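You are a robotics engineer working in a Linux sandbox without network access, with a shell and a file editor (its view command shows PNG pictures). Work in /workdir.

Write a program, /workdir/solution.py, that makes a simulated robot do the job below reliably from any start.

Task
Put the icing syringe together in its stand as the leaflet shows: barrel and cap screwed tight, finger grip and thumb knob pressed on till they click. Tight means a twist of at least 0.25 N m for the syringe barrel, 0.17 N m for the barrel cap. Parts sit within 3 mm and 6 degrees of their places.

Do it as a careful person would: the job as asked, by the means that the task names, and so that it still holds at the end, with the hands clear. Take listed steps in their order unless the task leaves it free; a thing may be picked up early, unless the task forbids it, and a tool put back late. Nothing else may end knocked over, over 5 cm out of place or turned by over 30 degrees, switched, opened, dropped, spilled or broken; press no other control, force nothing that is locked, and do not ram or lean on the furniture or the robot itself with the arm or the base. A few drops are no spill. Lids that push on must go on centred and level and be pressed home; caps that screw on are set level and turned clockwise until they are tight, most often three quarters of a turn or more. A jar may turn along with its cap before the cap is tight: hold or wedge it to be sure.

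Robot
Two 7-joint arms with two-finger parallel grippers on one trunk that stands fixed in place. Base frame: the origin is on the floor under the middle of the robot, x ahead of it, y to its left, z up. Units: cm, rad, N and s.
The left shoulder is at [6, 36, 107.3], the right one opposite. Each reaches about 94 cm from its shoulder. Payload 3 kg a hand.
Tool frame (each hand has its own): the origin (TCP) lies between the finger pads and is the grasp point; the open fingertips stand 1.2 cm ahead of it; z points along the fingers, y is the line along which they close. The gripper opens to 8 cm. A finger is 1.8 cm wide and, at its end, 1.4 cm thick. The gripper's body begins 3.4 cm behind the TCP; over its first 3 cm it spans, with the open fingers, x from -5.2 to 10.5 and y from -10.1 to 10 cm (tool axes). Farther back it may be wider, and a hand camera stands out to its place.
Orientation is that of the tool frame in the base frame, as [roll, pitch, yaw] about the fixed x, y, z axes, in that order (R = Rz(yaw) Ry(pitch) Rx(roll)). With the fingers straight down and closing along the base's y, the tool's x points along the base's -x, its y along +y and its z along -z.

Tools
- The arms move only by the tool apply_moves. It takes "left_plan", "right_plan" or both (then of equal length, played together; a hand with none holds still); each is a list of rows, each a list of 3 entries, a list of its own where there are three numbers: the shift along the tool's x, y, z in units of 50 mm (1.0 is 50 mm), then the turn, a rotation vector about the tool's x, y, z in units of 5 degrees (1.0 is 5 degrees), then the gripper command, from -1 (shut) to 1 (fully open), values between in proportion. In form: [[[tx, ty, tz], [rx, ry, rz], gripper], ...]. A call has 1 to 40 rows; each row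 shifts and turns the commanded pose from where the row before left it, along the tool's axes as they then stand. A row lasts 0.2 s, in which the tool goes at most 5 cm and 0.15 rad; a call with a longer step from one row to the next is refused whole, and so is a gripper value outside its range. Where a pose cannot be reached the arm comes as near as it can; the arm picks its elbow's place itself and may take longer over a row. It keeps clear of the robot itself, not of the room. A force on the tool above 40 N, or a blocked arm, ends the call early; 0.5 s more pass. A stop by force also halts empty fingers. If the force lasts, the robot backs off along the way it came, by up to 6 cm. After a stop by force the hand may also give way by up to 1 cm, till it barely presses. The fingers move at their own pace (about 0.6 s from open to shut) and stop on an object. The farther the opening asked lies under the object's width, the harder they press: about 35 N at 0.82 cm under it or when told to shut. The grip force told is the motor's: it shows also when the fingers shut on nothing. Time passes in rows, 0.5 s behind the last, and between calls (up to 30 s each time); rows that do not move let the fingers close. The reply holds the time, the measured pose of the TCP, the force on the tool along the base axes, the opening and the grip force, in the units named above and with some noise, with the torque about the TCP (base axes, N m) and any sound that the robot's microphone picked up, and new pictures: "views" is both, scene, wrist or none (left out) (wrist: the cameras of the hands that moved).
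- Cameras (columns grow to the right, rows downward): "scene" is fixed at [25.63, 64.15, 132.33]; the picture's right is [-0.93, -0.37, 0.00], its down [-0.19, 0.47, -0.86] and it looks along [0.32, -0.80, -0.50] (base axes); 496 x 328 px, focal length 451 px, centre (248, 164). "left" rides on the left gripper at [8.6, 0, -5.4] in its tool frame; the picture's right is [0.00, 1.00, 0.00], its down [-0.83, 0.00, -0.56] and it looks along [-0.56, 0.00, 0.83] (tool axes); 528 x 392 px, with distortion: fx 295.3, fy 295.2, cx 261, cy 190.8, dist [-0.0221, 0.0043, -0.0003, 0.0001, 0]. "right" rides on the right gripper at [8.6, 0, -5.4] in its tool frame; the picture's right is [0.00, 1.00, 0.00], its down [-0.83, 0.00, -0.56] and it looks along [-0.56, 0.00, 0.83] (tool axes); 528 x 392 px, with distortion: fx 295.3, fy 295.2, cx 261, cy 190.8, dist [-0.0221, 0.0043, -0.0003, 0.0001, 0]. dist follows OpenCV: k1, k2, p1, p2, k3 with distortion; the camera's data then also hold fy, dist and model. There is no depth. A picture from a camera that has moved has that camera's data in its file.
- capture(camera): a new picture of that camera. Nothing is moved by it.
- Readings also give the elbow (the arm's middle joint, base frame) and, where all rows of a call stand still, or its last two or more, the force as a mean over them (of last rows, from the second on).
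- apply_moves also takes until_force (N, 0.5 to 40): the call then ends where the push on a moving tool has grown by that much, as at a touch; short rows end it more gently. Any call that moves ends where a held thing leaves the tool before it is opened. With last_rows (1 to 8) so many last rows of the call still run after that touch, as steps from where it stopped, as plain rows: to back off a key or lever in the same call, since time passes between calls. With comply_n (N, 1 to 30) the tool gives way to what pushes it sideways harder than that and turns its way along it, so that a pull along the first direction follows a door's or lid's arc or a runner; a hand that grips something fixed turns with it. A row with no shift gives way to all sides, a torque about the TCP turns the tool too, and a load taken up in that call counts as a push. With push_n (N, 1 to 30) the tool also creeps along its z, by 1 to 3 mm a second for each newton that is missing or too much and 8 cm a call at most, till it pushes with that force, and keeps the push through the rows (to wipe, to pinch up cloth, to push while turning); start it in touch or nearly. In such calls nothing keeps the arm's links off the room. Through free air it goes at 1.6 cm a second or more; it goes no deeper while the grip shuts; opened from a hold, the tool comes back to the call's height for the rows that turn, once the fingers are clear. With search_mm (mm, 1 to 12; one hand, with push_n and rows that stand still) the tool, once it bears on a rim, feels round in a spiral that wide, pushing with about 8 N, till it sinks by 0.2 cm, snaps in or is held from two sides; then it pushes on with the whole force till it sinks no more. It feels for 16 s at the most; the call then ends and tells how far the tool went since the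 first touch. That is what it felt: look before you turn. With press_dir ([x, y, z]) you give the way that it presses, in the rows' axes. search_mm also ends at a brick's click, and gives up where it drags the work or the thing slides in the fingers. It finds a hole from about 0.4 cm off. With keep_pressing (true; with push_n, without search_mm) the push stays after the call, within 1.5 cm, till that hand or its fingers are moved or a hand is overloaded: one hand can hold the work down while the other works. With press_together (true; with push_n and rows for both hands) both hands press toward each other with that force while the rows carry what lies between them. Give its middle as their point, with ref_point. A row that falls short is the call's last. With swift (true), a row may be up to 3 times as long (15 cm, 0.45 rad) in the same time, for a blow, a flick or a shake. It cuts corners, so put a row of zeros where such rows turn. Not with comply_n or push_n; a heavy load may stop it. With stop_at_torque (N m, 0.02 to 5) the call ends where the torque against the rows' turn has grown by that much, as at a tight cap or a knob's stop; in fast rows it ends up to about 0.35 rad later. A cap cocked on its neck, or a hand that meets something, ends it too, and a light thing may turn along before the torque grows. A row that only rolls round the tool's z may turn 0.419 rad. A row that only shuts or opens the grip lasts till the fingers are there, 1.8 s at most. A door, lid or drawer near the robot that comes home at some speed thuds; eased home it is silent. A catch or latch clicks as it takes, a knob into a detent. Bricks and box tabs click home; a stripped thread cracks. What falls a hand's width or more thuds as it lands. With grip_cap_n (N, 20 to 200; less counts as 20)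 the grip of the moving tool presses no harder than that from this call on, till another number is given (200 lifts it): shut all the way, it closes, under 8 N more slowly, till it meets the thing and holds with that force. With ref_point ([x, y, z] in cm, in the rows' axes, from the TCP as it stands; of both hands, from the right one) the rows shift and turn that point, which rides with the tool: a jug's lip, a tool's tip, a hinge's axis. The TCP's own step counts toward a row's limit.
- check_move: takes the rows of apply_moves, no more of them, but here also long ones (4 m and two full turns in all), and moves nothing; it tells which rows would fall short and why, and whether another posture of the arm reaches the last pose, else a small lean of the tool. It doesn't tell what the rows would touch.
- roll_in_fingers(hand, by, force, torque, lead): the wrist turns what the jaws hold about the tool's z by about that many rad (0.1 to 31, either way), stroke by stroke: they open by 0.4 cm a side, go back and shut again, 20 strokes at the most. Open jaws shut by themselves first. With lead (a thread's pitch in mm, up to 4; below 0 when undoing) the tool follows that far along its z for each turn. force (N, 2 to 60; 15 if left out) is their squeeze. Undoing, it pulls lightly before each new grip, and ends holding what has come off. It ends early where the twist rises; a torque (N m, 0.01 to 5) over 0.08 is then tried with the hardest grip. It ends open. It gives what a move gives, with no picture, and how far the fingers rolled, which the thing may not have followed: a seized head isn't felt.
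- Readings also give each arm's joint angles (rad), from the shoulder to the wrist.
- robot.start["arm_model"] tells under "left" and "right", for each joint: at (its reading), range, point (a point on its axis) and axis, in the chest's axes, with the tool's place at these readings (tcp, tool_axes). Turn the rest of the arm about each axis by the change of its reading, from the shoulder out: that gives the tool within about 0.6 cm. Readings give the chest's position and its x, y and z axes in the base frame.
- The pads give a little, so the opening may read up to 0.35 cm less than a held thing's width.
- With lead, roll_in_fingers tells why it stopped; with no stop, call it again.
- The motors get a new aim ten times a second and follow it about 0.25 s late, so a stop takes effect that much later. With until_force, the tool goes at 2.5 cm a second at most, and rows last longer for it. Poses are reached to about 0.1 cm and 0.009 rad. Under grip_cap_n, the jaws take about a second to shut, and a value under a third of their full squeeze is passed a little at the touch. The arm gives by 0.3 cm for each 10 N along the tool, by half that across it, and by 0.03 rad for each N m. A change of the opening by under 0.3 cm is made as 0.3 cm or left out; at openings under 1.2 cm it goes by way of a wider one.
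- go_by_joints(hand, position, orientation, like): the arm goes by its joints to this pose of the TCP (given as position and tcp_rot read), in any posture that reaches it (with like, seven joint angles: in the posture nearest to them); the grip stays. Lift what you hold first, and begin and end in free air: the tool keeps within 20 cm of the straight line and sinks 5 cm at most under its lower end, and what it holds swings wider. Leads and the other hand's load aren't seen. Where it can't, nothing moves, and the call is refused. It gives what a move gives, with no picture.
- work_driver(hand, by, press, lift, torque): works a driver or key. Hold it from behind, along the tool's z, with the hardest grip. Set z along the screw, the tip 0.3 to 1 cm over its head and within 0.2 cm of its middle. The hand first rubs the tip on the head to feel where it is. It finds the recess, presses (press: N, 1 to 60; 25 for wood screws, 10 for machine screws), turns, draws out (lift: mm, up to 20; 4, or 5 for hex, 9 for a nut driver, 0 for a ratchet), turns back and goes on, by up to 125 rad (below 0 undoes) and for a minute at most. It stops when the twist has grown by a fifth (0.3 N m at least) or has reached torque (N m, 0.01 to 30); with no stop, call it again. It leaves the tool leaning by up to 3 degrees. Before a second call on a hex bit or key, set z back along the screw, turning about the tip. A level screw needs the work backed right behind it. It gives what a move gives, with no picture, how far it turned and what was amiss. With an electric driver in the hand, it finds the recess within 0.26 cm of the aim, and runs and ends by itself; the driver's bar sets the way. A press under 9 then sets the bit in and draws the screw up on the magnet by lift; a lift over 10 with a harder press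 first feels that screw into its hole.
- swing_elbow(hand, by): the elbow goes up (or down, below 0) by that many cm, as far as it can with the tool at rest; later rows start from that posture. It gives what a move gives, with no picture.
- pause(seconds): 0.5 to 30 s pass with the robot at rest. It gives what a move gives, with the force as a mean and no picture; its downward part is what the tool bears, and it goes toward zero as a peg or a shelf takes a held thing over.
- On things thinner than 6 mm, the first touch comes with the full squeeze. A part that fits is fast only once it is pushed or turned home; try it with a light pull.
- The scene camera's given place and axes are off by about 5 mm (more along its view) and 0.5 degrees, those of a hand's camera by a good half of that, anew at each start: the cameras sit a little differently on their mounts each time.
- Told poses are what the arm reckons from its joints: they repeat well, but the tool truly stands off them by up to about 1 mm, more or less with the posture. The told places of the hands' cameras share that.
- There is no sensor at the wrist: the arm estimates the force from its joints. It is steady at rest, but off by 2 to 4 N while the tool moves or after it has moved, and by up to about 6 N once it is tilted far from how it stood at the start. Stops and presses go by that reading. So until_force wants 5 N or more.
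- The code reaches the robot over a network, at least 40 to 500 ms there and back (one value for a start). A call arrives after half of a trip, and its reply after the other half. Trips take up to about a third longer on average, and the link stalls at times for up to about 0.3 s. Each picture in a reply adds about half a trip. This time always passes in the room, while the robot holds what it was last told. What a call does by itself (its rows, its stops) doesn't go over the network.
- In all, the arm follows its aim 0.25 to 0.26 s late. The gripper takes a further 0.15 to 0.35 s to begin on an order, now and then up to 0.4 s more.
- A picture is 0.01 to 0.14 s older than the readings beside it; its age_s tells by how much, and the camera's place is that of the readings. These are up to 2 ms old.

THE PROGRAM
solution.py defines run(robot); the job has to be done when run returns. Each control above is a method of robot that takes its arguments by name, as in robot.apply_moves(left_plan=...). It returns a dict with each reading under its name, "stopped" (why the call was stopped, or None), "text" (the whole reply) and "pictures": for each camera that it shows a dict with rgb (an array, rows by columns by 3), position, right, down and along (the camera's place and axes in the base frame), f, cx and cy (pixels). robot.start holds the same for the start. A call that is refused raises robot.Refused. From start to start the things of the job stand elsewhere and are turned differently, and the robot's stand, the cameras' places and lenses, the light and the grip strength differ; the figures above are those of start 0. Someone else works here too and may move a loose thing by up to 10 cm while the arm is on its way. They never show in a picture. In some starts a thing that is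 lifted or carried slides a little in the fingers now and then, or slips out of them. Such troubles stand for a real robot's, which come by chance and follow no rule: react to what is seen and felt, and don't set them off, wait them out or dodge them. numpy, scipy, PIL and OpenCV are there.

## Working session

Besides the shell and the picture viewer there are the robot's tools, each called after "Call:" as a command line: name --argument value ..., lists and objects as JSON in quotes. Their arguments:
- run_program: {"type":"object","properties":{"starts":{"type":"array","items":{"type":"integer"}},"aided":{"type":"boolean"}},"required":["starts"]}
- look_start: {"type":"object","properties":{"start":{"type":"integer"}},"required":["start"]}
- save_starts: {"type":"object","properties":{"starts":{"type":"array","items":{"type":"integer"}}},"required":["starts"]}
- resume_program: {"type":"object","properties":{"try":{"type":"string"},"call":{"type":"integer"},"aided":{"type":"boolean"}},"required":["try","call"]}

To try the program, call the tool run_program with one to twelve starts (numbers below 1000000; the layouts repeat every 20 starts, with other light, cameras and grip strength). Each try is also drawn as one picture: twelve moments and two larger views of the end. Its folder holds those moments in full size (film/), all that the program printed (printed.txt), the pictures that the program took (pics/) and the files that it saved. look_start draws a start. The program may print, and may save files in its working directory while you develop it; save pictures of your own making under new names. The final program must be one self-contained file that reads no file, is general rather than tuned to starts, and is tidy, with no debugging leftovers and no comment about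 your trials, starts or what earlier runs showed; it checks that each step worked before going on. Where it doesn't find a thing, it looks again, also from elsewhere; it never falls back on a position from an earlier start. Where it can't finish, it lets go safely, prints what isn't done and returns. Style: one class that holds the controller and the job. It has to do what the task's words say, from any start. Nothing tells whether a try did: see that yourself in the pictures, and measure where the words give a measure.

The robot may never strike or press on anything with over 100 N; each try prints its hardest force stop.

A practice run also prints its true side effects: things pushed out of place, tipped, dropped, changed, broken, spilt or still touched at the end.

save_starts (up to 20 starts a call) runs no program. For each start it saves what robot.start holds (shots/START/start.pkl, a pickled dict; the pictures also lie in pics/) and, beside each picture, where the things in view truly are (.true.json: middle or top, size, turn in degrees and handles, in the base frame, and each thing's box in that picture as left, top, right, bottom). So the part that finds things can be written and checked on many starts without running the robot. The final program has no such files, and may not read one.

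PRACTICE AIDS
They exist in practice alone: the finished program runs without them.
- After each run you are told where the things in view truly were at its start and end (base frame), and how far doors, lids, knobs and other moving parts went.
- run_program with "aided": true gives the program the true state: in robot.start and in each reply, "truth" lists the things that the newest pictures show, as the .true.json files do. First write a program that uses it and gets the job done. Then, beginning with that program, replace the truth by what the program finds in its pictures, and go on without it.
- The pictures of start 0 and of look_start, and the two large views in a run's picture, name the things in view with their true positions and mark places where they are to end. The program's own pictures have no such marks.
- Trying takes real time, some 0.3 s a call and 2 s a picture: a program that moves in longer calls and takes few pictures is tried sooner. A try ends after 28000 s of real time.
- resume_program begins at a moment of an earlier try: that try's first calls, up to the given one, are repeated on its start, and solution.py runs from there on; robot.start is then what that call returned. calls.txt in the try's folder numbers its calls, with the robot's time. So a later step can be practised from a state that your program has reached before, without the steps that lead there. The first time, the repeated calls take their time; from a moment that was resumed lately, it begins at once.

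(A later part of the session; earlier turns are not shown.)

View /workdir/view/a.png

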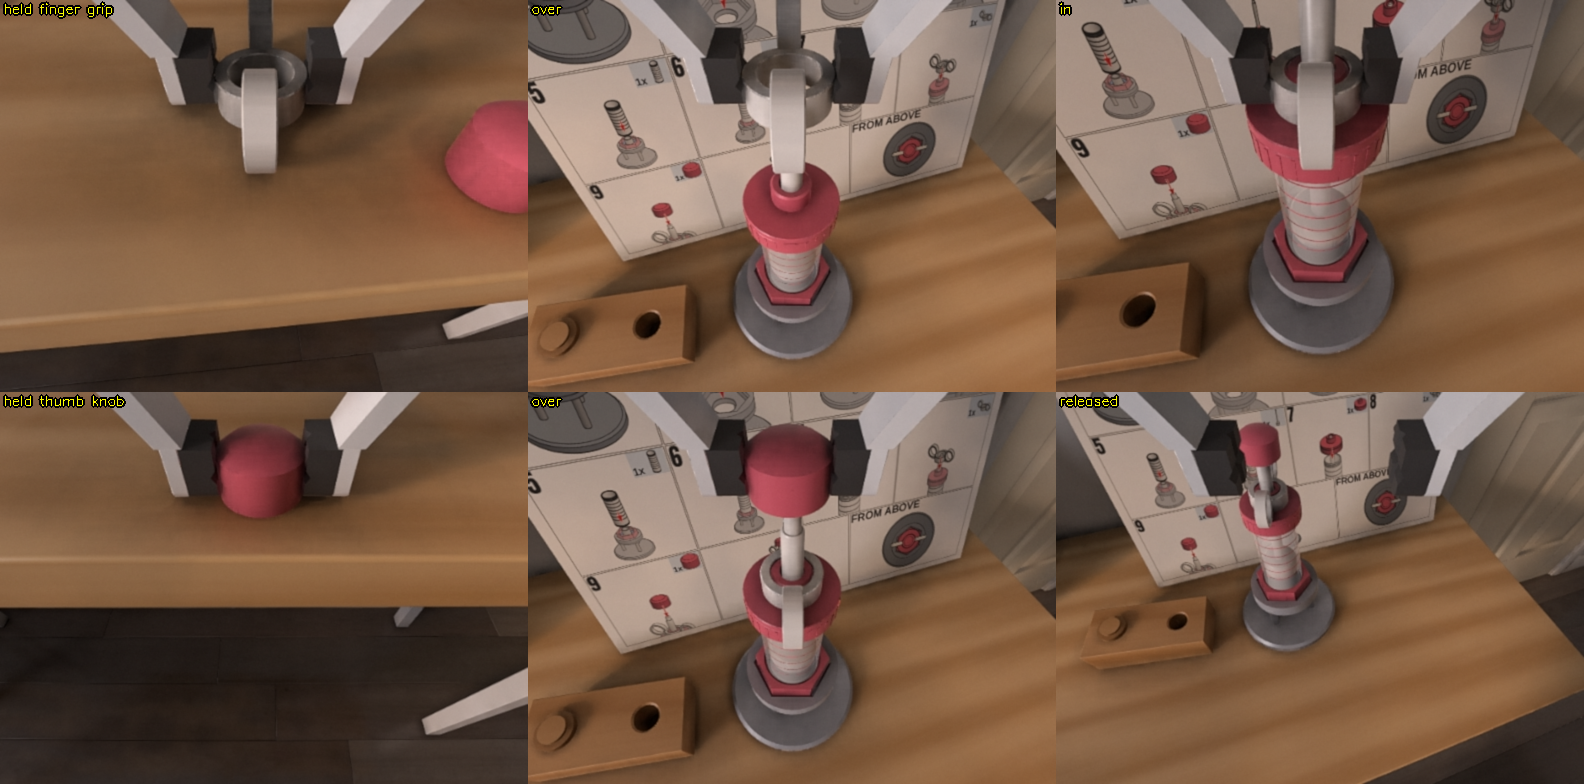

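```bash
cd /workdir; ls; ls dev tools runs | head -120; cat dev/base0.py; cat dev/vis0.py; cat dev/geo0.py; cat dev/kin0.py; cat tools/mk.sh
```

```text
dev
pics
runs
shots
solution.py
start0
tools
view
dev:
base0.py
geo0.py
kin0.py
vis0.py
x1.py
x2.py
x3.py
x4.py
x5.py
x6.py

runs:
002_start15
003_start0
004_start4
005_start4
006_start4
007_start4
008_start4
009_start10
010_start0
010_start1
010_start2
010_start3
010_start4
010_start5
010_start6
010_start7
010_start8
010_start9
011_start10
011_start11
011_start12
011_start13
011_start14
011_start15
011_start16
011_start17
011_start18
011_start19
012_start12
013_start32
013_start52
014_start32
015_start32
016_start32
017_start32
018_start32
019_start32

tools:
calib0.py
cam0.py
handshape.py
measure.py
mk.sh
mont.py
shots.py
truth.py
import numpy as np, pickle, time, os
from scipy.spatial.transform import Rotation as Rot
def rotv(v): return Rot.from_rotvec(v).as_matrix()
def logm(R): return Rot.from_matrix(R).as_rotvec()
def down(yaw,tilt=0.0):
    "yaw 0: camera on robot side. tilt>0: fingers point forward (away from camera side)"
    return rotv([0,0,np.radians(yaw)])@rotv([0,-np.radians(tilt),0])@np.diag([-1.,1,-1])
class B:
    def __init__(s,robot):
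        s.r=robot; s.last=robot.start; s.g={'left':1.,'right':1.}; s.shots=[]
        s.truth={t['name']:t for t in robot.start.get('truth',[])} if isinstance(robot.start.get('truth'),list) else robot.start.get('truth')
    def pose(s,h): return np.array(s.last[h+'_position']),Rot.from_euler('xyz',s.last[h+'_tcp_rot']).as_matrix()
    def rows(s,h,p,R,step=4.5,ang=0.14):
        p0,R0=s.pose(h); w=logm(R0.T@R); n=int(max(1,np.ceil(np.linalg.norm(p-p0)/step),np.ceil(np.linalg.norm(w)/ang)))
        return [[list((R0@rotv(w*i/n)).T@(p-p0)/n/5),list(np.degrees(w/n)/5),s.g[h]] for i in range(n)]
    def go(s,h,p,R=None,step=4.5,ang=0.14,**kw):
        p=np.array(p,float)
        if R is None: R=s.pose(h)[1]
        rows=s.rows(h,p,R,step,ang)
        for i in range(0,len(rows),40):
            s.last=s.r.apply_moves(**{h+'_plan':rows[i:i+40]},**kw)
            if s.last['stopped']: print('STOP',s.last['stopped']); break
        q,Q=s.pose(h); print('go',h,np.round(p,2),'err',np.round(q-p,2),np.round(logm(Q@R.T),3),'t',s.last['time'],s.last[h+'_joint angles'],s.last[h+'_wrist_force'])
    def grip(s,h,g,n=1,**kw):
        s.g[h]=g; s.last=s.r.apply_moves(**{h+'_plan':[[[0,0,0],[0,0,0],g]]*n},**kw)
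        print('grip',s.last[h+'_opening'],s.last[h+'_gripper_force'],s.last['time'])
    def snap(s,h,tag):
        r=s.r.capture(camera=h)
        s.shots.append(dict(tag=tag,cam=h,pic=r['pictures'][h],truth=r.get('truth'),rd={k:v for k,v in s.last.items() if k not in('pictures',)}))
        return r
    def aim(s,h,target,dist,yaw,tilt):
        R=down(yaw,tilt); a=R@np.array([-.5624,0,.8269]); return np.array(target)-a*dist-R@np.array([8.6,0,-5.4]),R
    def save(s): pickle.dump(s.shots,open('shots.pkl','wb'))
    def short(s,h,tag=''):
        r=s.last; p,R=s.pose(h)
        extra=[l for l in r['text'].split('\n') if not l.startswith(('left_','right_','chest','time','left joints','right joints','stopped in'))]
        print(tag,'t',r['time'],p,'tilt',logm(R@down(np.degrees(np.arctan2(R[1,1],R[0,1]))-90).T).round(3),'F',r[h+'_wrist_force'],'M',r[h+'_wrist_torque'],'op',r[h+'_opening'],r[h+'_gripper_force'],(r['stopped'] or '')[:100],extra)
    def mv(s,h,p,R=None,step=4.5,ang=0.14,tag='',**kw):
        p=np.array(p,float)
        if R is None: R=s.pose(h)[1]
        rows=s.rows(h,p,R,step,ang)
        for i in range(0,len(rows),40):
            s.last=s.r.apply_moves(**{h+'_plan':rows[i:i+40]},**kw)
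            if s.last['stopped']: break
        if tag: s.short(h,tag)
    def fine(s,h,p,R):
        p=np.array(p,float)
        for i in range(3):
            rows=s.rows(h,p+[0,0,.3],R,1.5)+[[list(R.T@[0,0,-.3]/5),[0,0,0],s.g[h]]]
            s.last=s.r.apply_moves(**{h+'_plan':rows})
            q,Q=s.pose(h)
            if np.linalg.norm(q-p)<0.08: break
        print('fine',i,(q-p).round(2),logm(Q@R.T).round(3))
    def width(s,h,w,**kw):
        s.g[h]=w/4-1; s.last=s.r.apply_moves(**{h+'_plan':[[[0,0,0],[0,0,0],s.g[h]]]},**kw); s.short(h,'width %.1f'%w)
    def still(s,h,n,tag='still',**kw):
        s.last=s.r.apply_moves(**{h+'_plan':[[[0,0,0],[0,0,0],s.g[h]]]*n},**kw); s.short(h,tag)
    def see(s,h,tag,names=()):
        r=s.snap(h,tag)
        for t in r.get('truth') or []:
            s.truth[t['name']]=t
            if any(t['name'].endswith(n) for n in names): print('   TRUTH',tag,t['name'],t['centre'],t['yaw'],t['tilt'],t['foot_top_z'])
    def pick(b,h,name,z,yaw,w,cap,up=92):
        c=np.array(b.truth[name]['centre'][:2]); R=down(yaw)
        q,_=b.pose(h); b.mv(h,[q[0],q[1],max(q[2],up)]); b.g[h]=min(8,w+2)/4-1; b.mv(h,[*c,up],R); b.mv(h,[*c,z+4],R); b.fine(h,[*c,z],R)
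        b.width(h,0,grip_cap_n=cap); b.see(h,'held '+name,[name]); b.mv(h,[*c,z+3],R,1.5); b.mv(h,[*c,up],R,tag='lifted')
import numpy as np, cv2
from types import SimpleNamespace as NS
from scipy.spatial.transform import Rotation
def rotv(v): return Rotation.from_rotvec(v).as_matrix()
def frame(p=(0,0,0),R=None):
    T=np.eye(4); T[:3,3]=p
    if R is not None: T[:3,:3]=R
    return T
def apply(T,P): return P@T[:3,:3].T+T[:3,3]
def unit(v): return v/np.maximum(np.linalg.norm(v,axis=-1,keepdims=True),1e-9)
def lathe(profile,place=np.eye(4),n=48):
    a=np.arange(n)*2*np.pi/n
    hexa=1/np.cos((a+np.pi/6)%(np.pi/3)-np.pi/6)
    loops=[]
    for r,z,*h in profile:
        rr=max(r,1e-3)*(hexa if h else np.full(n,2/(1+np.cos(np.pi/n))))
        loops.append(np.c_[rr*np.cos(a),rr*np.sin(a),np.full(n,z)])
    return apply(place,np.array(loops))
def build(grids,gap=0.45):
    Q,P,D,N=[],[],[],[]
    for V in grids:
        R=np.roll(V,-1,1); U=np.roll(V,-1,0); W=np.roll(R,-1,0)
        nn=unit(np.cross(W-V,U-R))
        Q.append(np.stack([V,R,W,U],2).reshape(-1,4,3))
        for B,m in ((R,np.roll(nn,1,0)),(U,np.roll(nn,1,1))):
            for a,b,n1,n2 in zip(*(x.reshape(-1,3) for x in (V,B,nn,m))):
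                L=np.linalg.norm(b-a)
                if L<0.03 or n1@n2>0.9999: continue
                k=int(np.ceil(L/gap))
                for t in (np.arange(k)+.5)/k: P.append(a+t*(b-a)); D.append((b-a)/k); N.append((n1,n2))
    N=np.array(N)
    return NS(quads=np.concatenate(Q),at=np.array(P),along=np.array(D),faces=N,sharp=(N[:,0]*N[:,1]).sum(1)<0.87)
def hidden(P,eye,quads,tol=0.06):
    v=quads-eye; n=unit(np.cross(v[:,2]-v[:,0],v[:,3]-v[:,1])); h=(n*v[:,0]).sum(1); f=h<0
    v,n,h=v[f],n[f],h[f]; d=(P-eye).astype(np.float32)
    side=np.cross(v,np.roll(v,-1,1)).astype(np.float32)
    ins=((side.reshape(-1,3)@d.T).reshape(-1,4,len(d))<=0).all(1)
    return (ins&(n@d.T<h[:,None]-tol)).any(0)
def outline(shape,T,eye,others=()):
    e=apply(np.linalg.inv(T),eye); front=np.einsum('ikj,ij->ik',shape.faces,e-shape.at)>0
    rim=front[:,0]!=front[:,1]
    idx=np.flatnonzero(rim|(shape.sharp&front[:,0]))
    P=apply(T,shape.at[idx])
    ok=~hidden(P,eye,np.concatenate([apply(T,shape.quads),*others]))
    return idx[ok],rim[idx[ok]]
def view(pic,fix=np.zeros(6)):
    u,_,v=np.linalg.svd(np.array([pic['right'],pic['down'],pic['along']],float).T)
    told=frame(pic['position'],u@v)
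    return NS(rgb=pic['rgb'],told=told,pose=told@frame(fix[:3],rotv(fix[3:])),f=np.array([pic['f'],pic.get('fy',pic['f'])]),c=np.array([pic['cx'],pic['cy']]),dist=np.array(pic.get('dist',np.zeros(5))))
def project(v,P):
    Q=(P-v.pose[:3,3])@v.pose[:3,:3]; z=np.maximum(Q[...,2],1e-3); x=Q[...,0]/z; y=Q[...,1]/z; r=np.minimum(x*x+y*y,2); k1,k2,p1,p2,k3=v.dist
    g=1+r*(k1+r*(k2+r*k3))
    return np.stack([x*g+2*p1*x*y+p2*(r+2*x*x),y*g+p1*(r+2*y*y)+2*p2*x*y],-1)*v.f+v.c
def sample(img,uv):
    uv=uv.astype(np.float32)
    return cv2.remap(img,uv[...,0],uv[...,1],cv2.INTER_CUBIC,borderMode=cv2.BORDER_REPLICATE)
def draw(v,items,box=None,s=4):
    uvs=[]
    for shape,T in items:
        idx,rim=outline(shape,T,v.pose[:3,3],[apply(t,o.quads) for o,t in items if o is not shape]); uvs.append(project(v,apply(T,shape.at[idx])))
    uv=np.concatenate(uvs)
    if box is None:
        c=(uv.min(0)+uv.max(0))/2; h=(uv.max(0)-uv.min(0)).max()/2+8; box=(c[0]-h,c[1]-h,2*h); s=560/(2*h)
    M=np.array([[s,0,-box[0]*s],[0,s,-box[1]*s]]); n=int(box[2]*s)
    im=cv2.warpAffine(v.rgb,M,(n,n),flags=cv2.INTER_CUBIC)
    for p in uv: cv2.circle(im,tuple(np.round((p-box[:2])*s*16).astype(int)),18,(0,255,0),-1,cv2.LINE_AA,4)
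    return np.ascontiguousarray(im[::-1,::-1])
from vis0 import *
H=6
def tr(x,y,z,R=None): return frame((x,y,z),R)
G={
'stand':(dict(R=5.8,h=0.75,c=0.25,top=6.5,r=3.7,low=5.0,hx=2.55,ch=0.2,fl=5.55,hole=1.4,leg=2.9),
  lambda d:[lathe([(0,0),(d.R,0),(d.R,d.h),(d.R-d.c,d.h+d.c),(0,d.h+d.c)]),
            lathe([(d.hole,d.low),(d.r,d.low),(d.r,d.top),(d.hx+d.ch,d.top,H),(d.hx,d.top-d.ch,H),(d.hx,d.fl,H),(d.hole,d.fl)])]),
'ring':(dict(a=2.5,h=2.1,b=2.05,c=0.15,fl=0.3,hole=1.1),
  lambda d:[lathe([(d.hole,0),(d.a,0,H),(d.a,d.h,H),(d.b+d.c,d.h),(d.b,d.h-d.c),(d.b,d.fl),(d.hole,d.fl)])]),
'nozzle':(dict(t=0.45,c=0.9,z=3.0,th=0.15,R=1.95,r=1.05,h=5.7,i=0.8),
  lambda d:[lathe([(0,0),(d.t,0),(d.c,d.z),(d.R,d.z),(d.R,d.z+d.th),(d.r,d.z+d.th),(d.r,d.h),(d.i,d.h),(d.i,2.5),(0,2.5)])]),
'seal':(dict(R=2.0,i=1.15,h=0.55),lambda d:[lathe([(d.i,0),(d.R,0),(d.R,d.h),(d.i,d.h)])]),
'barrel':(dict(R=1.95,i=1.75,h=10.),lambda d:[lathe([(d.i,0),(d.R,0),(d.R,d.h),(d.i,d.h)])]),
'plunger':(dict(R=1.65,z=1.8,r=0.5,z2=12.4,t=0.4,h=13.5),lambda d:[lathe([(0,0),(d.R,0),(d.R,d.z),(d.r,d.z),(d.r,d.z2),(d.t,d.z2),(d.t,d.h),(0,d.h)])]),
'cap':(dict(R=2.5,z=1.55,r=1.0,h=2.8,i=0.58),lambda d:[lathe([(2.05,0),(d.R,0),(d.R,d.z),(d.r,d.z),(d.r,d.h),(d.i,d.h),(d.i,1.2),(2.05,1.2)])]),
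'grip':(dict(R=1.5,i=1.02,h=1.2,x=2.62,z=1.35,lo=1.33,li=1.03,w=0.4),lambda d:[lathe([(d.i,0),(d.R,0),(d.R,d.h),(d.i,d.h)])]+[lathe([(d.li,-d.w),(d.lo,-d.w),(d.lo,d.w),(d.li,d.w)],tr(s*d.x,0,d.z,rotv([np.pi/2,0,0]))) for s in(-1,1)]),
'knob':(dict(R=1.4,z=1.5,h=1.8),lambda d:[lathe([(0,0),(d.R,0),(d.R,d.z),(0.7,d.z+(d.h-d.z)*.75),(0,d.h)])]),
}
NAME={'stand':'syringe stand','ring':'nozzle ring','nozzle':'star nozzle','seal':'silicone seal','barrel':'syringe barrel','plunger':'syringe plunger','cap':'barrel cap','grip':'finger grip','knob':'thumb knob'}
def tpose(t):
    Rz=rotv([0,0,np.radians(t['yaw'])])
    if t['tilt']==90: R=Rz@rotv([0,-np.pi/2,0]); return frame(np.array(t['centre'])-R[:,2]*5,R)
    return frame([*t['centre'][:2],t['foot_top_z'][0]],Rz)
import numpy as np,pickle
from vis0 import *
def spin(a,t):
    K=np.array([[0,-a[2],a[1]],[a[2],0,-a[0]],[-a[1],a[0],0]]); return np.eye(3)+np.sin(t)*K+(1-np.cos(t))*K@K
def arm(start,h):
    m=start['arm_model'][h]; c=np.array(start['chest position'])
    u,_,v=np.linalg.svd(np.array(m['tool_axes']).T)
    return NS(at=np.array(m['at']),lim=np.array(m['range']),pt=np.array(m['point'])+c,ax=unit(np.array(m['axis'])),tool=frame(np.array(m['tcp'])+c,u@v))
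def fk(A,q):
    R,t=np.eye(3),np.zeros(3); P,X=[],[]
    for p,a,d in zip(A.pt,A.ax,q-A.at):
        P.append(R@p+t); X.append(R@a); S=spin(a,d); t=t+R@(p-S@p); R=R@S
    return frame(t,R)@A.tool,np.array(P),np.array(X)
def logm(R): return Rotation.from_matrix(R).as_rotvec()
def ik(A,T,q,it=40,pull=0.0):
    q=q.copy()
    for i in range(it):
        F,P,X=fk(A,q); e=np.r_[(T[:3,3]-F[:3,3])/30,logm(T[:3,:3]@F[:3,:3].T)]
        if e@e<1e-6: return q,True
        J=np.r_[np.cross(X,F[:3,3]-P).T/30,X.T]
        d=J.T@np.linalg.solve(J@J.T+0.002*np.eye(6),e); d*=min(1,0.3/abs(d).max()); q=np.clip(q+d,A.lim[:,0],A.lim[:,1])
    return q,False
def down(yaw,tilt=0.0): return rotv([0,0,np.radians(yaw)])@rotv([0,-np.radians(tilt),0])@np.diag([-1.,1,-1])
def follow(A,q,T,n=6):
    F=fk(A,q)[0]; w=logm(F[:3,:3].T@T[:3,:3])
    for s in np.arange(1,n+1)/n: q,ok=ik(A,frame(F[:3,3]+(T[:3,3]-F[:3,3])*s,F[:3,:3]@rotv(w*s)),q)
    return q,ok
if __name__=='__main__':
    st=pickle.load(open('/workdir/shots/4/start.pkl','rb')); A=arm(st,'right')
    print(fk(A,np.array([0.201, 0.489, 0.145, 1.632, -0.339, 0.632, 0.552]))[0].round(3))
    for pos in ([45,-20,82],[55,0,82],[42,0,82]):
        print(pos,'rows tilt, cols yaw',list(range(-180,211,30)))
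        for tilt in (-90,-70,-45,-30,0,30,45,60):
            out=[]
            for yaw in range(-180,211,30):
                q,ok=follow(A,A.at,frame(pos,down(yaw/2))); q,ok=follow(A,q,frame(pos,down(yaw))); q,ok=follow(A,q,frame(pos,down(yaw,tilt)))
                m=np.minimum(q-A.lim[:,0],A.lim[:,1]-q)
                out.append('%3.1f/%d'%(m.min(),m.argmin()+1) if ok else '  -  ')
            print('%4d'%tilt,' '.join(out))
(echo "import builtins; _log=open('log.txt','w'); print=lambda *a,**k: builtins.print(*a,file=_log,flush=True)"; cat dev/base0.py $1) > solution.py
```

```bash
cd /workdir; cat dev/x4.py; cat dev/x5.py; cat dev/x6.py; cat tools/measure.py; cat tools/shots.py; cat tools/mont.py; cat tools/truth.py
```

```text
def run(robot):
    b=B(robot)
    for h in ('left','right'):
        b.shots.append(dict(tag='start',cam=h,pic=robot.start['pictures'][h],truth=robot.start.get('truth'),rd={k:v for k,v in robot.start.items() if k!='pictures'}))
    b.mv('left',[36,44,108],down(-40))
    for h,sg,ys in (('right',1,(-28,-11,6)),('left',-1,(42,25,8))):
        R=down(90*sg,-22)
        for y in ys:
            b.mv(h,np.array([53,y,110])-R@np.array([8.6,0,-5.4]),R,tag='survey'); b.see(h,'survey'); print(b.last[h+'_joint angles'])
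        S=np.array(b.truth['syringe stand']['centre'])
        for yaw,tilt,dist in ((90*sg,0,22),(0,0,24),(-60*sg,-15,24)):
            p,R=b.aim(h,S+[0,0,2],dist,yaw,tilt)
            b.mv(h,p,R,tag='calib'); b.see(h,'calib'); print(b.last[h+'_joint angles'])
        b.mv(h,[p[0]-3,p[1],105]); b.mv(h,[36,-44*sg,108],down(40*sg),tag='park')
    b.save()
def run(robot):
    b=B(robot); T=b.truth; h='right'
    b.mv('left',[36,44,108],down(-40))
    S=np.array([55.6,8.4])
    b.pick(h,'nozzle ring',74+2.4,-156+30+120,5,30)
    R=down(-79+30+60); b.mv(h,[*S,92],R); b.fine(h,[*S,83.5],R)
    b.mv(h,[*S,81.5],R,0.3,until_force=8,tag='down')
    b.width(h,6.5); b.mv(h,[*S,92],R); b.see(h,'ring done',['ring','stand'])
    b.pick(h,'star nozzle',74+5.65+0.3,-61,2.1,25,95)
    R=down(20); b.mv(h,[*S,95],R); b.fine(h,[*S,86],R)
    b.mv(h,[*S,82.0],R,0.3,until_force=6,tag='down')
    b.width(h,4); b.mv(h,[*S,95],R); b.see(h,'nozzle done',['nozzle'])
    b.mv(h,[42,-25,100],R); h='left'
    b.pick(h,'silicone seal',78.2+1.2,0,4,20)
    R=down(0); b.mv(h,[*S,88],R); b.fine(h,[*S,84.4],R)
    b.mv(h,[*S,81.5],R,0.3,until_force=28,tag='down')
    b.width(h,5); b.mv(h,[*S,88],R); b.see(h,'seal done',['seal','nozzle'])
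    b.mv(h,[36,44,108],R); h='right'
    c=np.array([42.6,-11.6,76.0]); a=np.radians(-103); d=np.array([np.cos(a),np.sin(a),0]); g=c+3*d
    b.g[h]=0.6
    b.mv(h,[42,-15,100],down(-60)); b.mv(h,[42,-15,100],down(-60,-30)); R=down(-103,-45); b.mv(h,g+[0,0,18],R,tag='above')
    b.mv(h,g+[0,0,5],R); b.mv(h,g,R,1.5,tag='at'); b.width(h,0,grip_cap_n=30); b.see(h,'held',['barrel'])
    b.mv(h,g+[0,0,3],R,1); b.mv(h,g+[0,0,22],R); P=np.array([44,-12,100.]); b.mv(h,P,down(-30,-20)); b.mv(h,P,down(45,0)); b.mv(h,P,down(90,0));R=down(90,45); b.mv(h,P,R); print(b.last[h+'_joint angles'])
    b.mv(h,[44,-12,83],R); b.see(h,'over table',['barrel']); b.mv(h,[44,-12,81],R,0.3,until_force=6,tag='down'); b.width(h,6.5); b.mv(h,np.array([44,-12,82])-R[:,2]*6,R); b.see(h,'stood',['barrel'])
    b.mv(h,[44,-16,96],R); b.mv(h,[44,-12,96],down(90,0))
    b.pick(h,'syringe barrel',83,0,4,40,100); R=down(180)
    b.mv(h,[*S,100],down(90)); b.mv(h,[*S,100],R); b.fine(h,[*S,92.2],R); b.see(h,'over',['barrel'])
    b.mv(h,[*S,90],R,0.3,until_force=6,tag='touch')
    b.still(h,12,'push',push_n=27); b.see(h,'pushed',['barrel','seal','stand'])
    for i in range(10):
        b.last=robot.apply_moves(right_plan=[[[0,0,0],[0,0,1.5],-1]]*4,push_n=15,stop_at_torque=0.35); b.short(h,'turn'); print('   yaw',np.degrees(b.last[h+'_tcp_rot'][2]).round(1)); b.see(h,'turned',['barrel','stand','seal'])
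        if b.last['stopped']: break
    b.save()
def run(robot):
    b=B(robot); h='right'
    b.last=robot.pause(seconds=0.5); S=[55.62,8.41]; b.g[h]=-0.1
    def mz(): return np.array([robot.pause(seconds=0.5)[h+'_wrist_torque'][2] for i in range(6)])
    for cap,yaw in ((20,-20),(25,20),(200,60),(25,100),(200,140)):
        b.mv(h,[*S,94],down(yaw),ang=0.14); b.fine(h,[*S,92.95],down(yaw)); b.width(h,0,grip_cap_n=cap); y0=b.last[h+'_tcp_rot'][2]
        b.last=robot.apply_moves(right_plan=[[[0,0,0],[0,0,0.6],-1]]*7); y1=b.last[h+'_tcp_rot'][2]; a=mz(); b.width(h,3.5); y2=b.last[h+'_tcp_rot'][2]; c=mz()
        print('CAP',cap,a.mean().round(3),a.std().round(3),c.mean().round(3),'twist',(a.mean()-c.mean()).round(3),'lag',round(y1-y2,4))
    b.mv(h,[*S,101],down(60)); b.see(h,'capped',['cap','stand']); b.mv(h,[40,-30,105],down(40)); h='left'
    b.pick(h,'finger grip',75.7,-5,3,200,100); R=down(-19)
    b.mv(h,[*S,100],R); b.fine(h,[*S,98.8],R); b.see(h,'over',['grip'])
    for z in (96,94.6,94.2,93.9,93.6,93.3,93.0,92.8,92.6,92.4):
        b.mv(h,[*S,z],R,0.3,tag='down')
        if b.last['stopped'] or b.last[h+'_wrist_force'][2]>28: break
    b.see(h,'in',['grip']); b.width(h,5); b.mv(h,[*S,100],R); b.see(h,'released',['grip'])
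    b.pick(h,'thumb knob',75.5,0,3,200,100); R=down(-19)
    b.mv(h,[*S,100],R); b.fine(h,[*S,98.5],R); b.see(h,'over',['knob'])
    for z in (97.8,97.5,97.2,96.9,96.7,96.5,96.3,96.1,95.9):
        b.mv(h,[*S,z],R,0.3,tag='down')
        if b.last['stopped'] or b.last[h+'_wrist_force'][2]>28: break
    b.see(h,'in',['knob']); b.width(h,5); b.mv(h,[*S,102],R); b.mv(h,[44,8,102],R); b.see(h,'released',['knob','grip','cap'])
    b.save()
import sys,pickle; sys.path[:0]=['/workdir/dev','/workdir/tools']
from geo0 import *; from mont import mont
S=pickle.load(open('runs/004_start4/shots.pkl','rb'))+[s for s in pickle.load(open('runs/005_start4/shots.pkl','rb')) if 'plunger' in s['tag']]
TR={t['name']:t for t in S[0]['truth']}
for s in S:
    for t in s['truth']: TR.setdefault(t['name'],t)
obs=[(k,s) for s in S for k in G if NAME[k] in s['tag'] or s['tag'].startswith(k)]
obs+=[(k,S[i]) for k,i in (('stand',12),('plunger',4),('barrel',-2),('barrel',4))]
obs+=[('stand',s) for s in S if s['tag'] in('nozzle ring 16 0 20',)]
names=[];x0=[];sg=[]
def add(n,v,s): names.append(n); x0.append(v); sg.append(s)
for h in('left','right'):
    for i in range(6): add((h,i),0,0.3 if i<3 else 0.006)
for k in G:
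    for i in range(4): add((k,i),0,[0.06,0.06,0.05 if k in('seal','barrel') else 1e-3,0.005][i])
    for n,v in G[k][0].items(): add((k,n),v,0.15)
x0=np.array(x0,float); sg=np.array(sg); ix={n:i for i,n in enumerate(names)}; x=x0.copy()
def geo(k,x): return G[k][1](NS(**{n:x[ix[k,n]] for n in G[k][0]}))
def pose(k,x):
    T=tpose(TR[NAME[k]]); d=[x[ix[k,i]] for i in range(4)]; T[:3,3]+=d[:3]; T[:3,:3]=rotv([0,0,d[3]])@T[:3,:3]; return T
def fix(h,x): return x[ix[h,0]:ix[h,0]+6]
def bary(grids,shape):
    V=np.concatenate([g.reshape(-1,3) for g in grids]); from scipy.spatial import cKDTree
    # the two end vertices of each sample's edge
    A=[];o=0
    for g in grids:
        I=np.arange(g.shape[0]*g.shape[1]).reshape(g.shape[:2])+o; o+=I.size
        A+= [np.c_[I.ravel(),np.roll(I,-1,1).ravel()],np.c_[I.ravel(),np.roll(I,-1,0).ravel()]]
    A=np.concatenate(A); a=V[A[:,0]]; e=V[A[:,1]]-a; out=[]
    for p in shape.at:
        t=np.clip(((p-a)*e).sum(1)/np.maximum((e*e).sum(1),1e-9),0,1); j=np.argmin(np.linalg.norm(a+t[:,None]*e-p,axis=1)); out.append((A[j,0],A[j,1],t[j]))
    out=np.array(out); return out[:,0].astype(int),out[:,1].astype(int),out[:,2:]
for it,sig in enumerate((5,4,3,2,1.5,1,0.8,0.8,0.8,0.7,0.7,0.7,0.7,0.7)):
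    sq=np.where([isinstance(n[1],str) and it<7 for n in names],1e-4,sg); Hs=np.diag(1/sq**2); g=-(x-x0)/sq**2; sh={k:build(geo(k,x)) for k in G}; bs={k:bary(geo(k,x),sh[k]) for k in G}
    for k,s in obs:
        h=s['cam']; v=view(s['pic'],fix(h,x)); T=pose(k,x); idx,rim=outline(sh[k],T,v.pose[:3,3])
        def uvf(x):
            V=np.concatenate([g.reshape(-1,3) for g in geo(k,x)]); a,b,t=bs[k]
            return project(view(s['pic'],fix(h,x)),apply(pose(k,x),(V[a]*(1-t)+V[b]*t)[idx]))
        uv=uvf(x); tg=project(v,apply(T,sh[k].at[idx]+sh[k].along[idx]*.1))-uv; L=np.linalg.norm(tg,axis=1)*10; tg=unit(tg); n=tg[:,::-1]*[1,-1]
        ds=np.arange(-8,8.01,.25); img=cv2.GaussianBlur(v.rgb.astype(np.float32),(0,0),.6)
        pr=sum(sample(img,uv[:,None]+n[:,None]*ds[:,None]+tg[:,None]*o) for o in(-1,0,1))/3
        gr=np.gradient(pr,axis=1)*4; gm=np.sqrt((gr**2).sum(-1)+6*((gr-gr.mean(-1,keepdims=True))**2).sum(-1))
        pk=(gm>=np.roll(gm,1,1))&(gm>np.roll(gm,-1,1)); w=pk*gm**2/(gm**2+15**2)*np.exp(-ds**2/2/sig**2)
        W=w.sum(1); d=(w*ds).sum(1)/np.maximum(W,1e-9); W=W/(W+.2)*np.minimum(L/4,1)*((uv>3)&(uv<[524,388])).all(1)*~((uv[:,1]>270)&(abs(uv[:,0]-261)>100))
        J=np.zeros((len(uv),len(x)))
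        for nme,i in ix.items():
            if nme[0] in(h,k):
                xx=x.copy(); xx[i]+=1e-3; J[:,i]=((uvf(xx)-uv)*n).sum(1)/1e-3
        Hs+=J.T@(J*W[:,None])/sig**2; g+=J.T@(W*d)/sig**2
    x+=np.linalg.solve(Hs,g)
for h in('left','right'): print(h,fix(h,x).round(4))
for k in G: print(k,[round(x[ix[k,i]],3) for i in range(4)],{n:round(float(x[ix[k,n]]),3) for n in G[k][0]})
ims=[draw(view(s['pic'],fix(s['cam'],x)),[(build(geo(k,x)),pose(k,x))]) for k,s in obs]
pickle.dump((ims,[k+' '+s['tag'] for k,s in obs]),open('/tmp/ims.pkl','wb'))
print([(i,k) for i,(k,s) in enumerate(obs)]); sel=[0,3,4,5,7,15,19,21,22,23,26,2]
mont([ims[i] for i in sel],4,0.8)
import sys,pickle; sys.path[:0]=['/workdir/tools']
from mont import mont
S=pickle.load(open(sys.argv[1]+'/shots.pkl','rb'))
if len(sys.argv)>2: S=[S[int(i)] for i in sys.argv[2:]]
mont([s['pic']['rgb'][::-1,::-1] if s['cam']!='scene' else s['pic']['rgb'] for s in S],3,1.0,labels=[s['tag'] for s in S])
import sys,pickle,numpy as np,cv2
def mont(ims,cols,scale=1.0,path='/workdir/view/a.png',labels=None):
    ims=[cv2.resize(i,None,fx=scale,fy=scale,interpolation=cv2.INTER_CUBIC) if scale!=1 else i.copy() for i in ims]
    h=max(i.shape[0] for i in ims); w=max(i.shape[1] for i in ims); rows=-(-len(ims)//cols)
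    W=np.zeros((rows*h,cols*w,3),np.uint8)
    for k,i in enumerate(ims):
        i=np.ascontiguousarray(i)
        if labels: cv2.putText(i,str(labels[k]),(3,13),0,0.45,(0,0,0),3); cv2.putText(i,str(labels[k]),(3,13),0,0.45,(255,255,0),1)
        W[k//cols*h:k//cols*h+i.shape[0],k%cols*w:k%cols*w+i.shape[1]]=i
    cv2.imwrite(path,W[...,::-1])
import json,glob
def truth(s):
    T={}
    for c in ('scene','left','right'):
        for t in json.load(open(f'/workdir/shots/{s}/pics/000_{c}.true.json'))['things']:
            T.setdefault(t['name'],dict(t,cams=[]))['cams'].append(c[0])
    return T
```

```bash
cd /workdir; python tools/shots.py runs/010_start2 0 1 2 3 4 5 8 9 10; python - <<'E'
import pickle
S=pickle.load(open('/workdir/runs/010_start2/shots.pkl','rb'))
T={}
for s in S:
    for t in s['truth']: T[t['name']]=t
for t in T.values(): print(t)
E
```

```text
{'name': 'syringe stand', 'centre': [55.1, 11.6, 77.2], 'size': [11.6, 11.6, 6.5], 'yaw': -91.0, 'tilt': 0, 'foot_top_z': [74.0, 80.5]}
{'name': 'nozzle ring', 'centre': [47.5, -0.6, 75.1], 'size': [5.0, 5.8, 2.1], 'yaw': -7.0, 'tilt': 0, 'foot_top_z': [74.0, 76.1]}
{'name': 'star nozzle', 'centre': [58.1, 24.8, 75.7], 'size': [3.9, 3.9, 5.7], 'yaw': -52.0, 'tilt': 63, 'foot_top_z': [72.6, 78.7]}
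{'name': 'silicone seal', 'centre': [53.6, 32.4, 78.4], 'size': [4.0, 4.0, 0.6], 'yaw': -96.0, 'tilt': 0, 'foot_top_z': [78.1, 78.7]}
{'name': 'syringe plunger', 'centre': [45.5, 22.7, 80.7], 'size': [3.3, 3.3, 13.5], 'yaw': 66.0, 'tilt': 0, 'foot_top_z': [74.0, 87.5]}
{'name': 'syringe barrel', 'centre': [56.7, -8.9, 76.0], 'size': [4.0, 4.0, 10.0], 'yaw': -76.0, 'tilt': 90, 'foot_top_z': [74.0, 78.0]}
{'name': 'barrel cap', 'centre': [36.1, -2.0, 75.4], 'size': [5.0, 5.0, 2.8], 'yaw': -42.0, 'tilt': 0, 'foot_top_z': [74.0, 76.8]}
{'name': 'finger grip', 'centre': [41.2, 31.6, 75.3], 'size': [7.9, 3.0, 2.7], 'yaw': -13.0, 'tilt': 0, 'foot_top_z': [74.0, 76.7]}
{'name': 'thumb knob', 'centre': [48.2, -8.0, 74.9], 'size': [2.8, 2.8, 1.8], 'yaw': -6.0, 'tilt': 0, 'foot_top_z': [74.0, 75.8]}
{'name': 'nozzle holder', 'centre': [53.2, 28.8, 76.2], 'size': [13.0, 6.0, 4.4], 'yaw': -96.0, 'tilt': 0, 'foot_top_z': [74.0, 78.4]}
{'name': 'roller cage', 'centre': [49.5, 53.4, 74.9], 'size': [12.3, 12.9, 1.8], 'yaw': -72.0, 'tilt': 0, 'foot_top_z': [74.0, 75.8]}
{'name': 'syringe leaflet', 'centre': [71.5, 6.9, 88.3], 'size': [42.0, 14.5, 28.7], 'yaw': -90.0, 'tilt': 0, 'foot_top_z': [74.0, 102.7]}
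{'name': 'turntable leaflet', 'centre': [71.9, 67.5, 88.3], 'size': [42.0, 14.5, 28.7], 'yaw': -90.0, 'tilt': 0, 'foot_top_z': [74.0, 102.7]}
{'name': 'bronze bush', 'centre': [42.0, 62.5, 74.9], 'size': [2.2, 2.2, 1.9], 'yaw': -90.0, 'tilt': 0, 'foot_top_z': [74.0, 75.9]}
```

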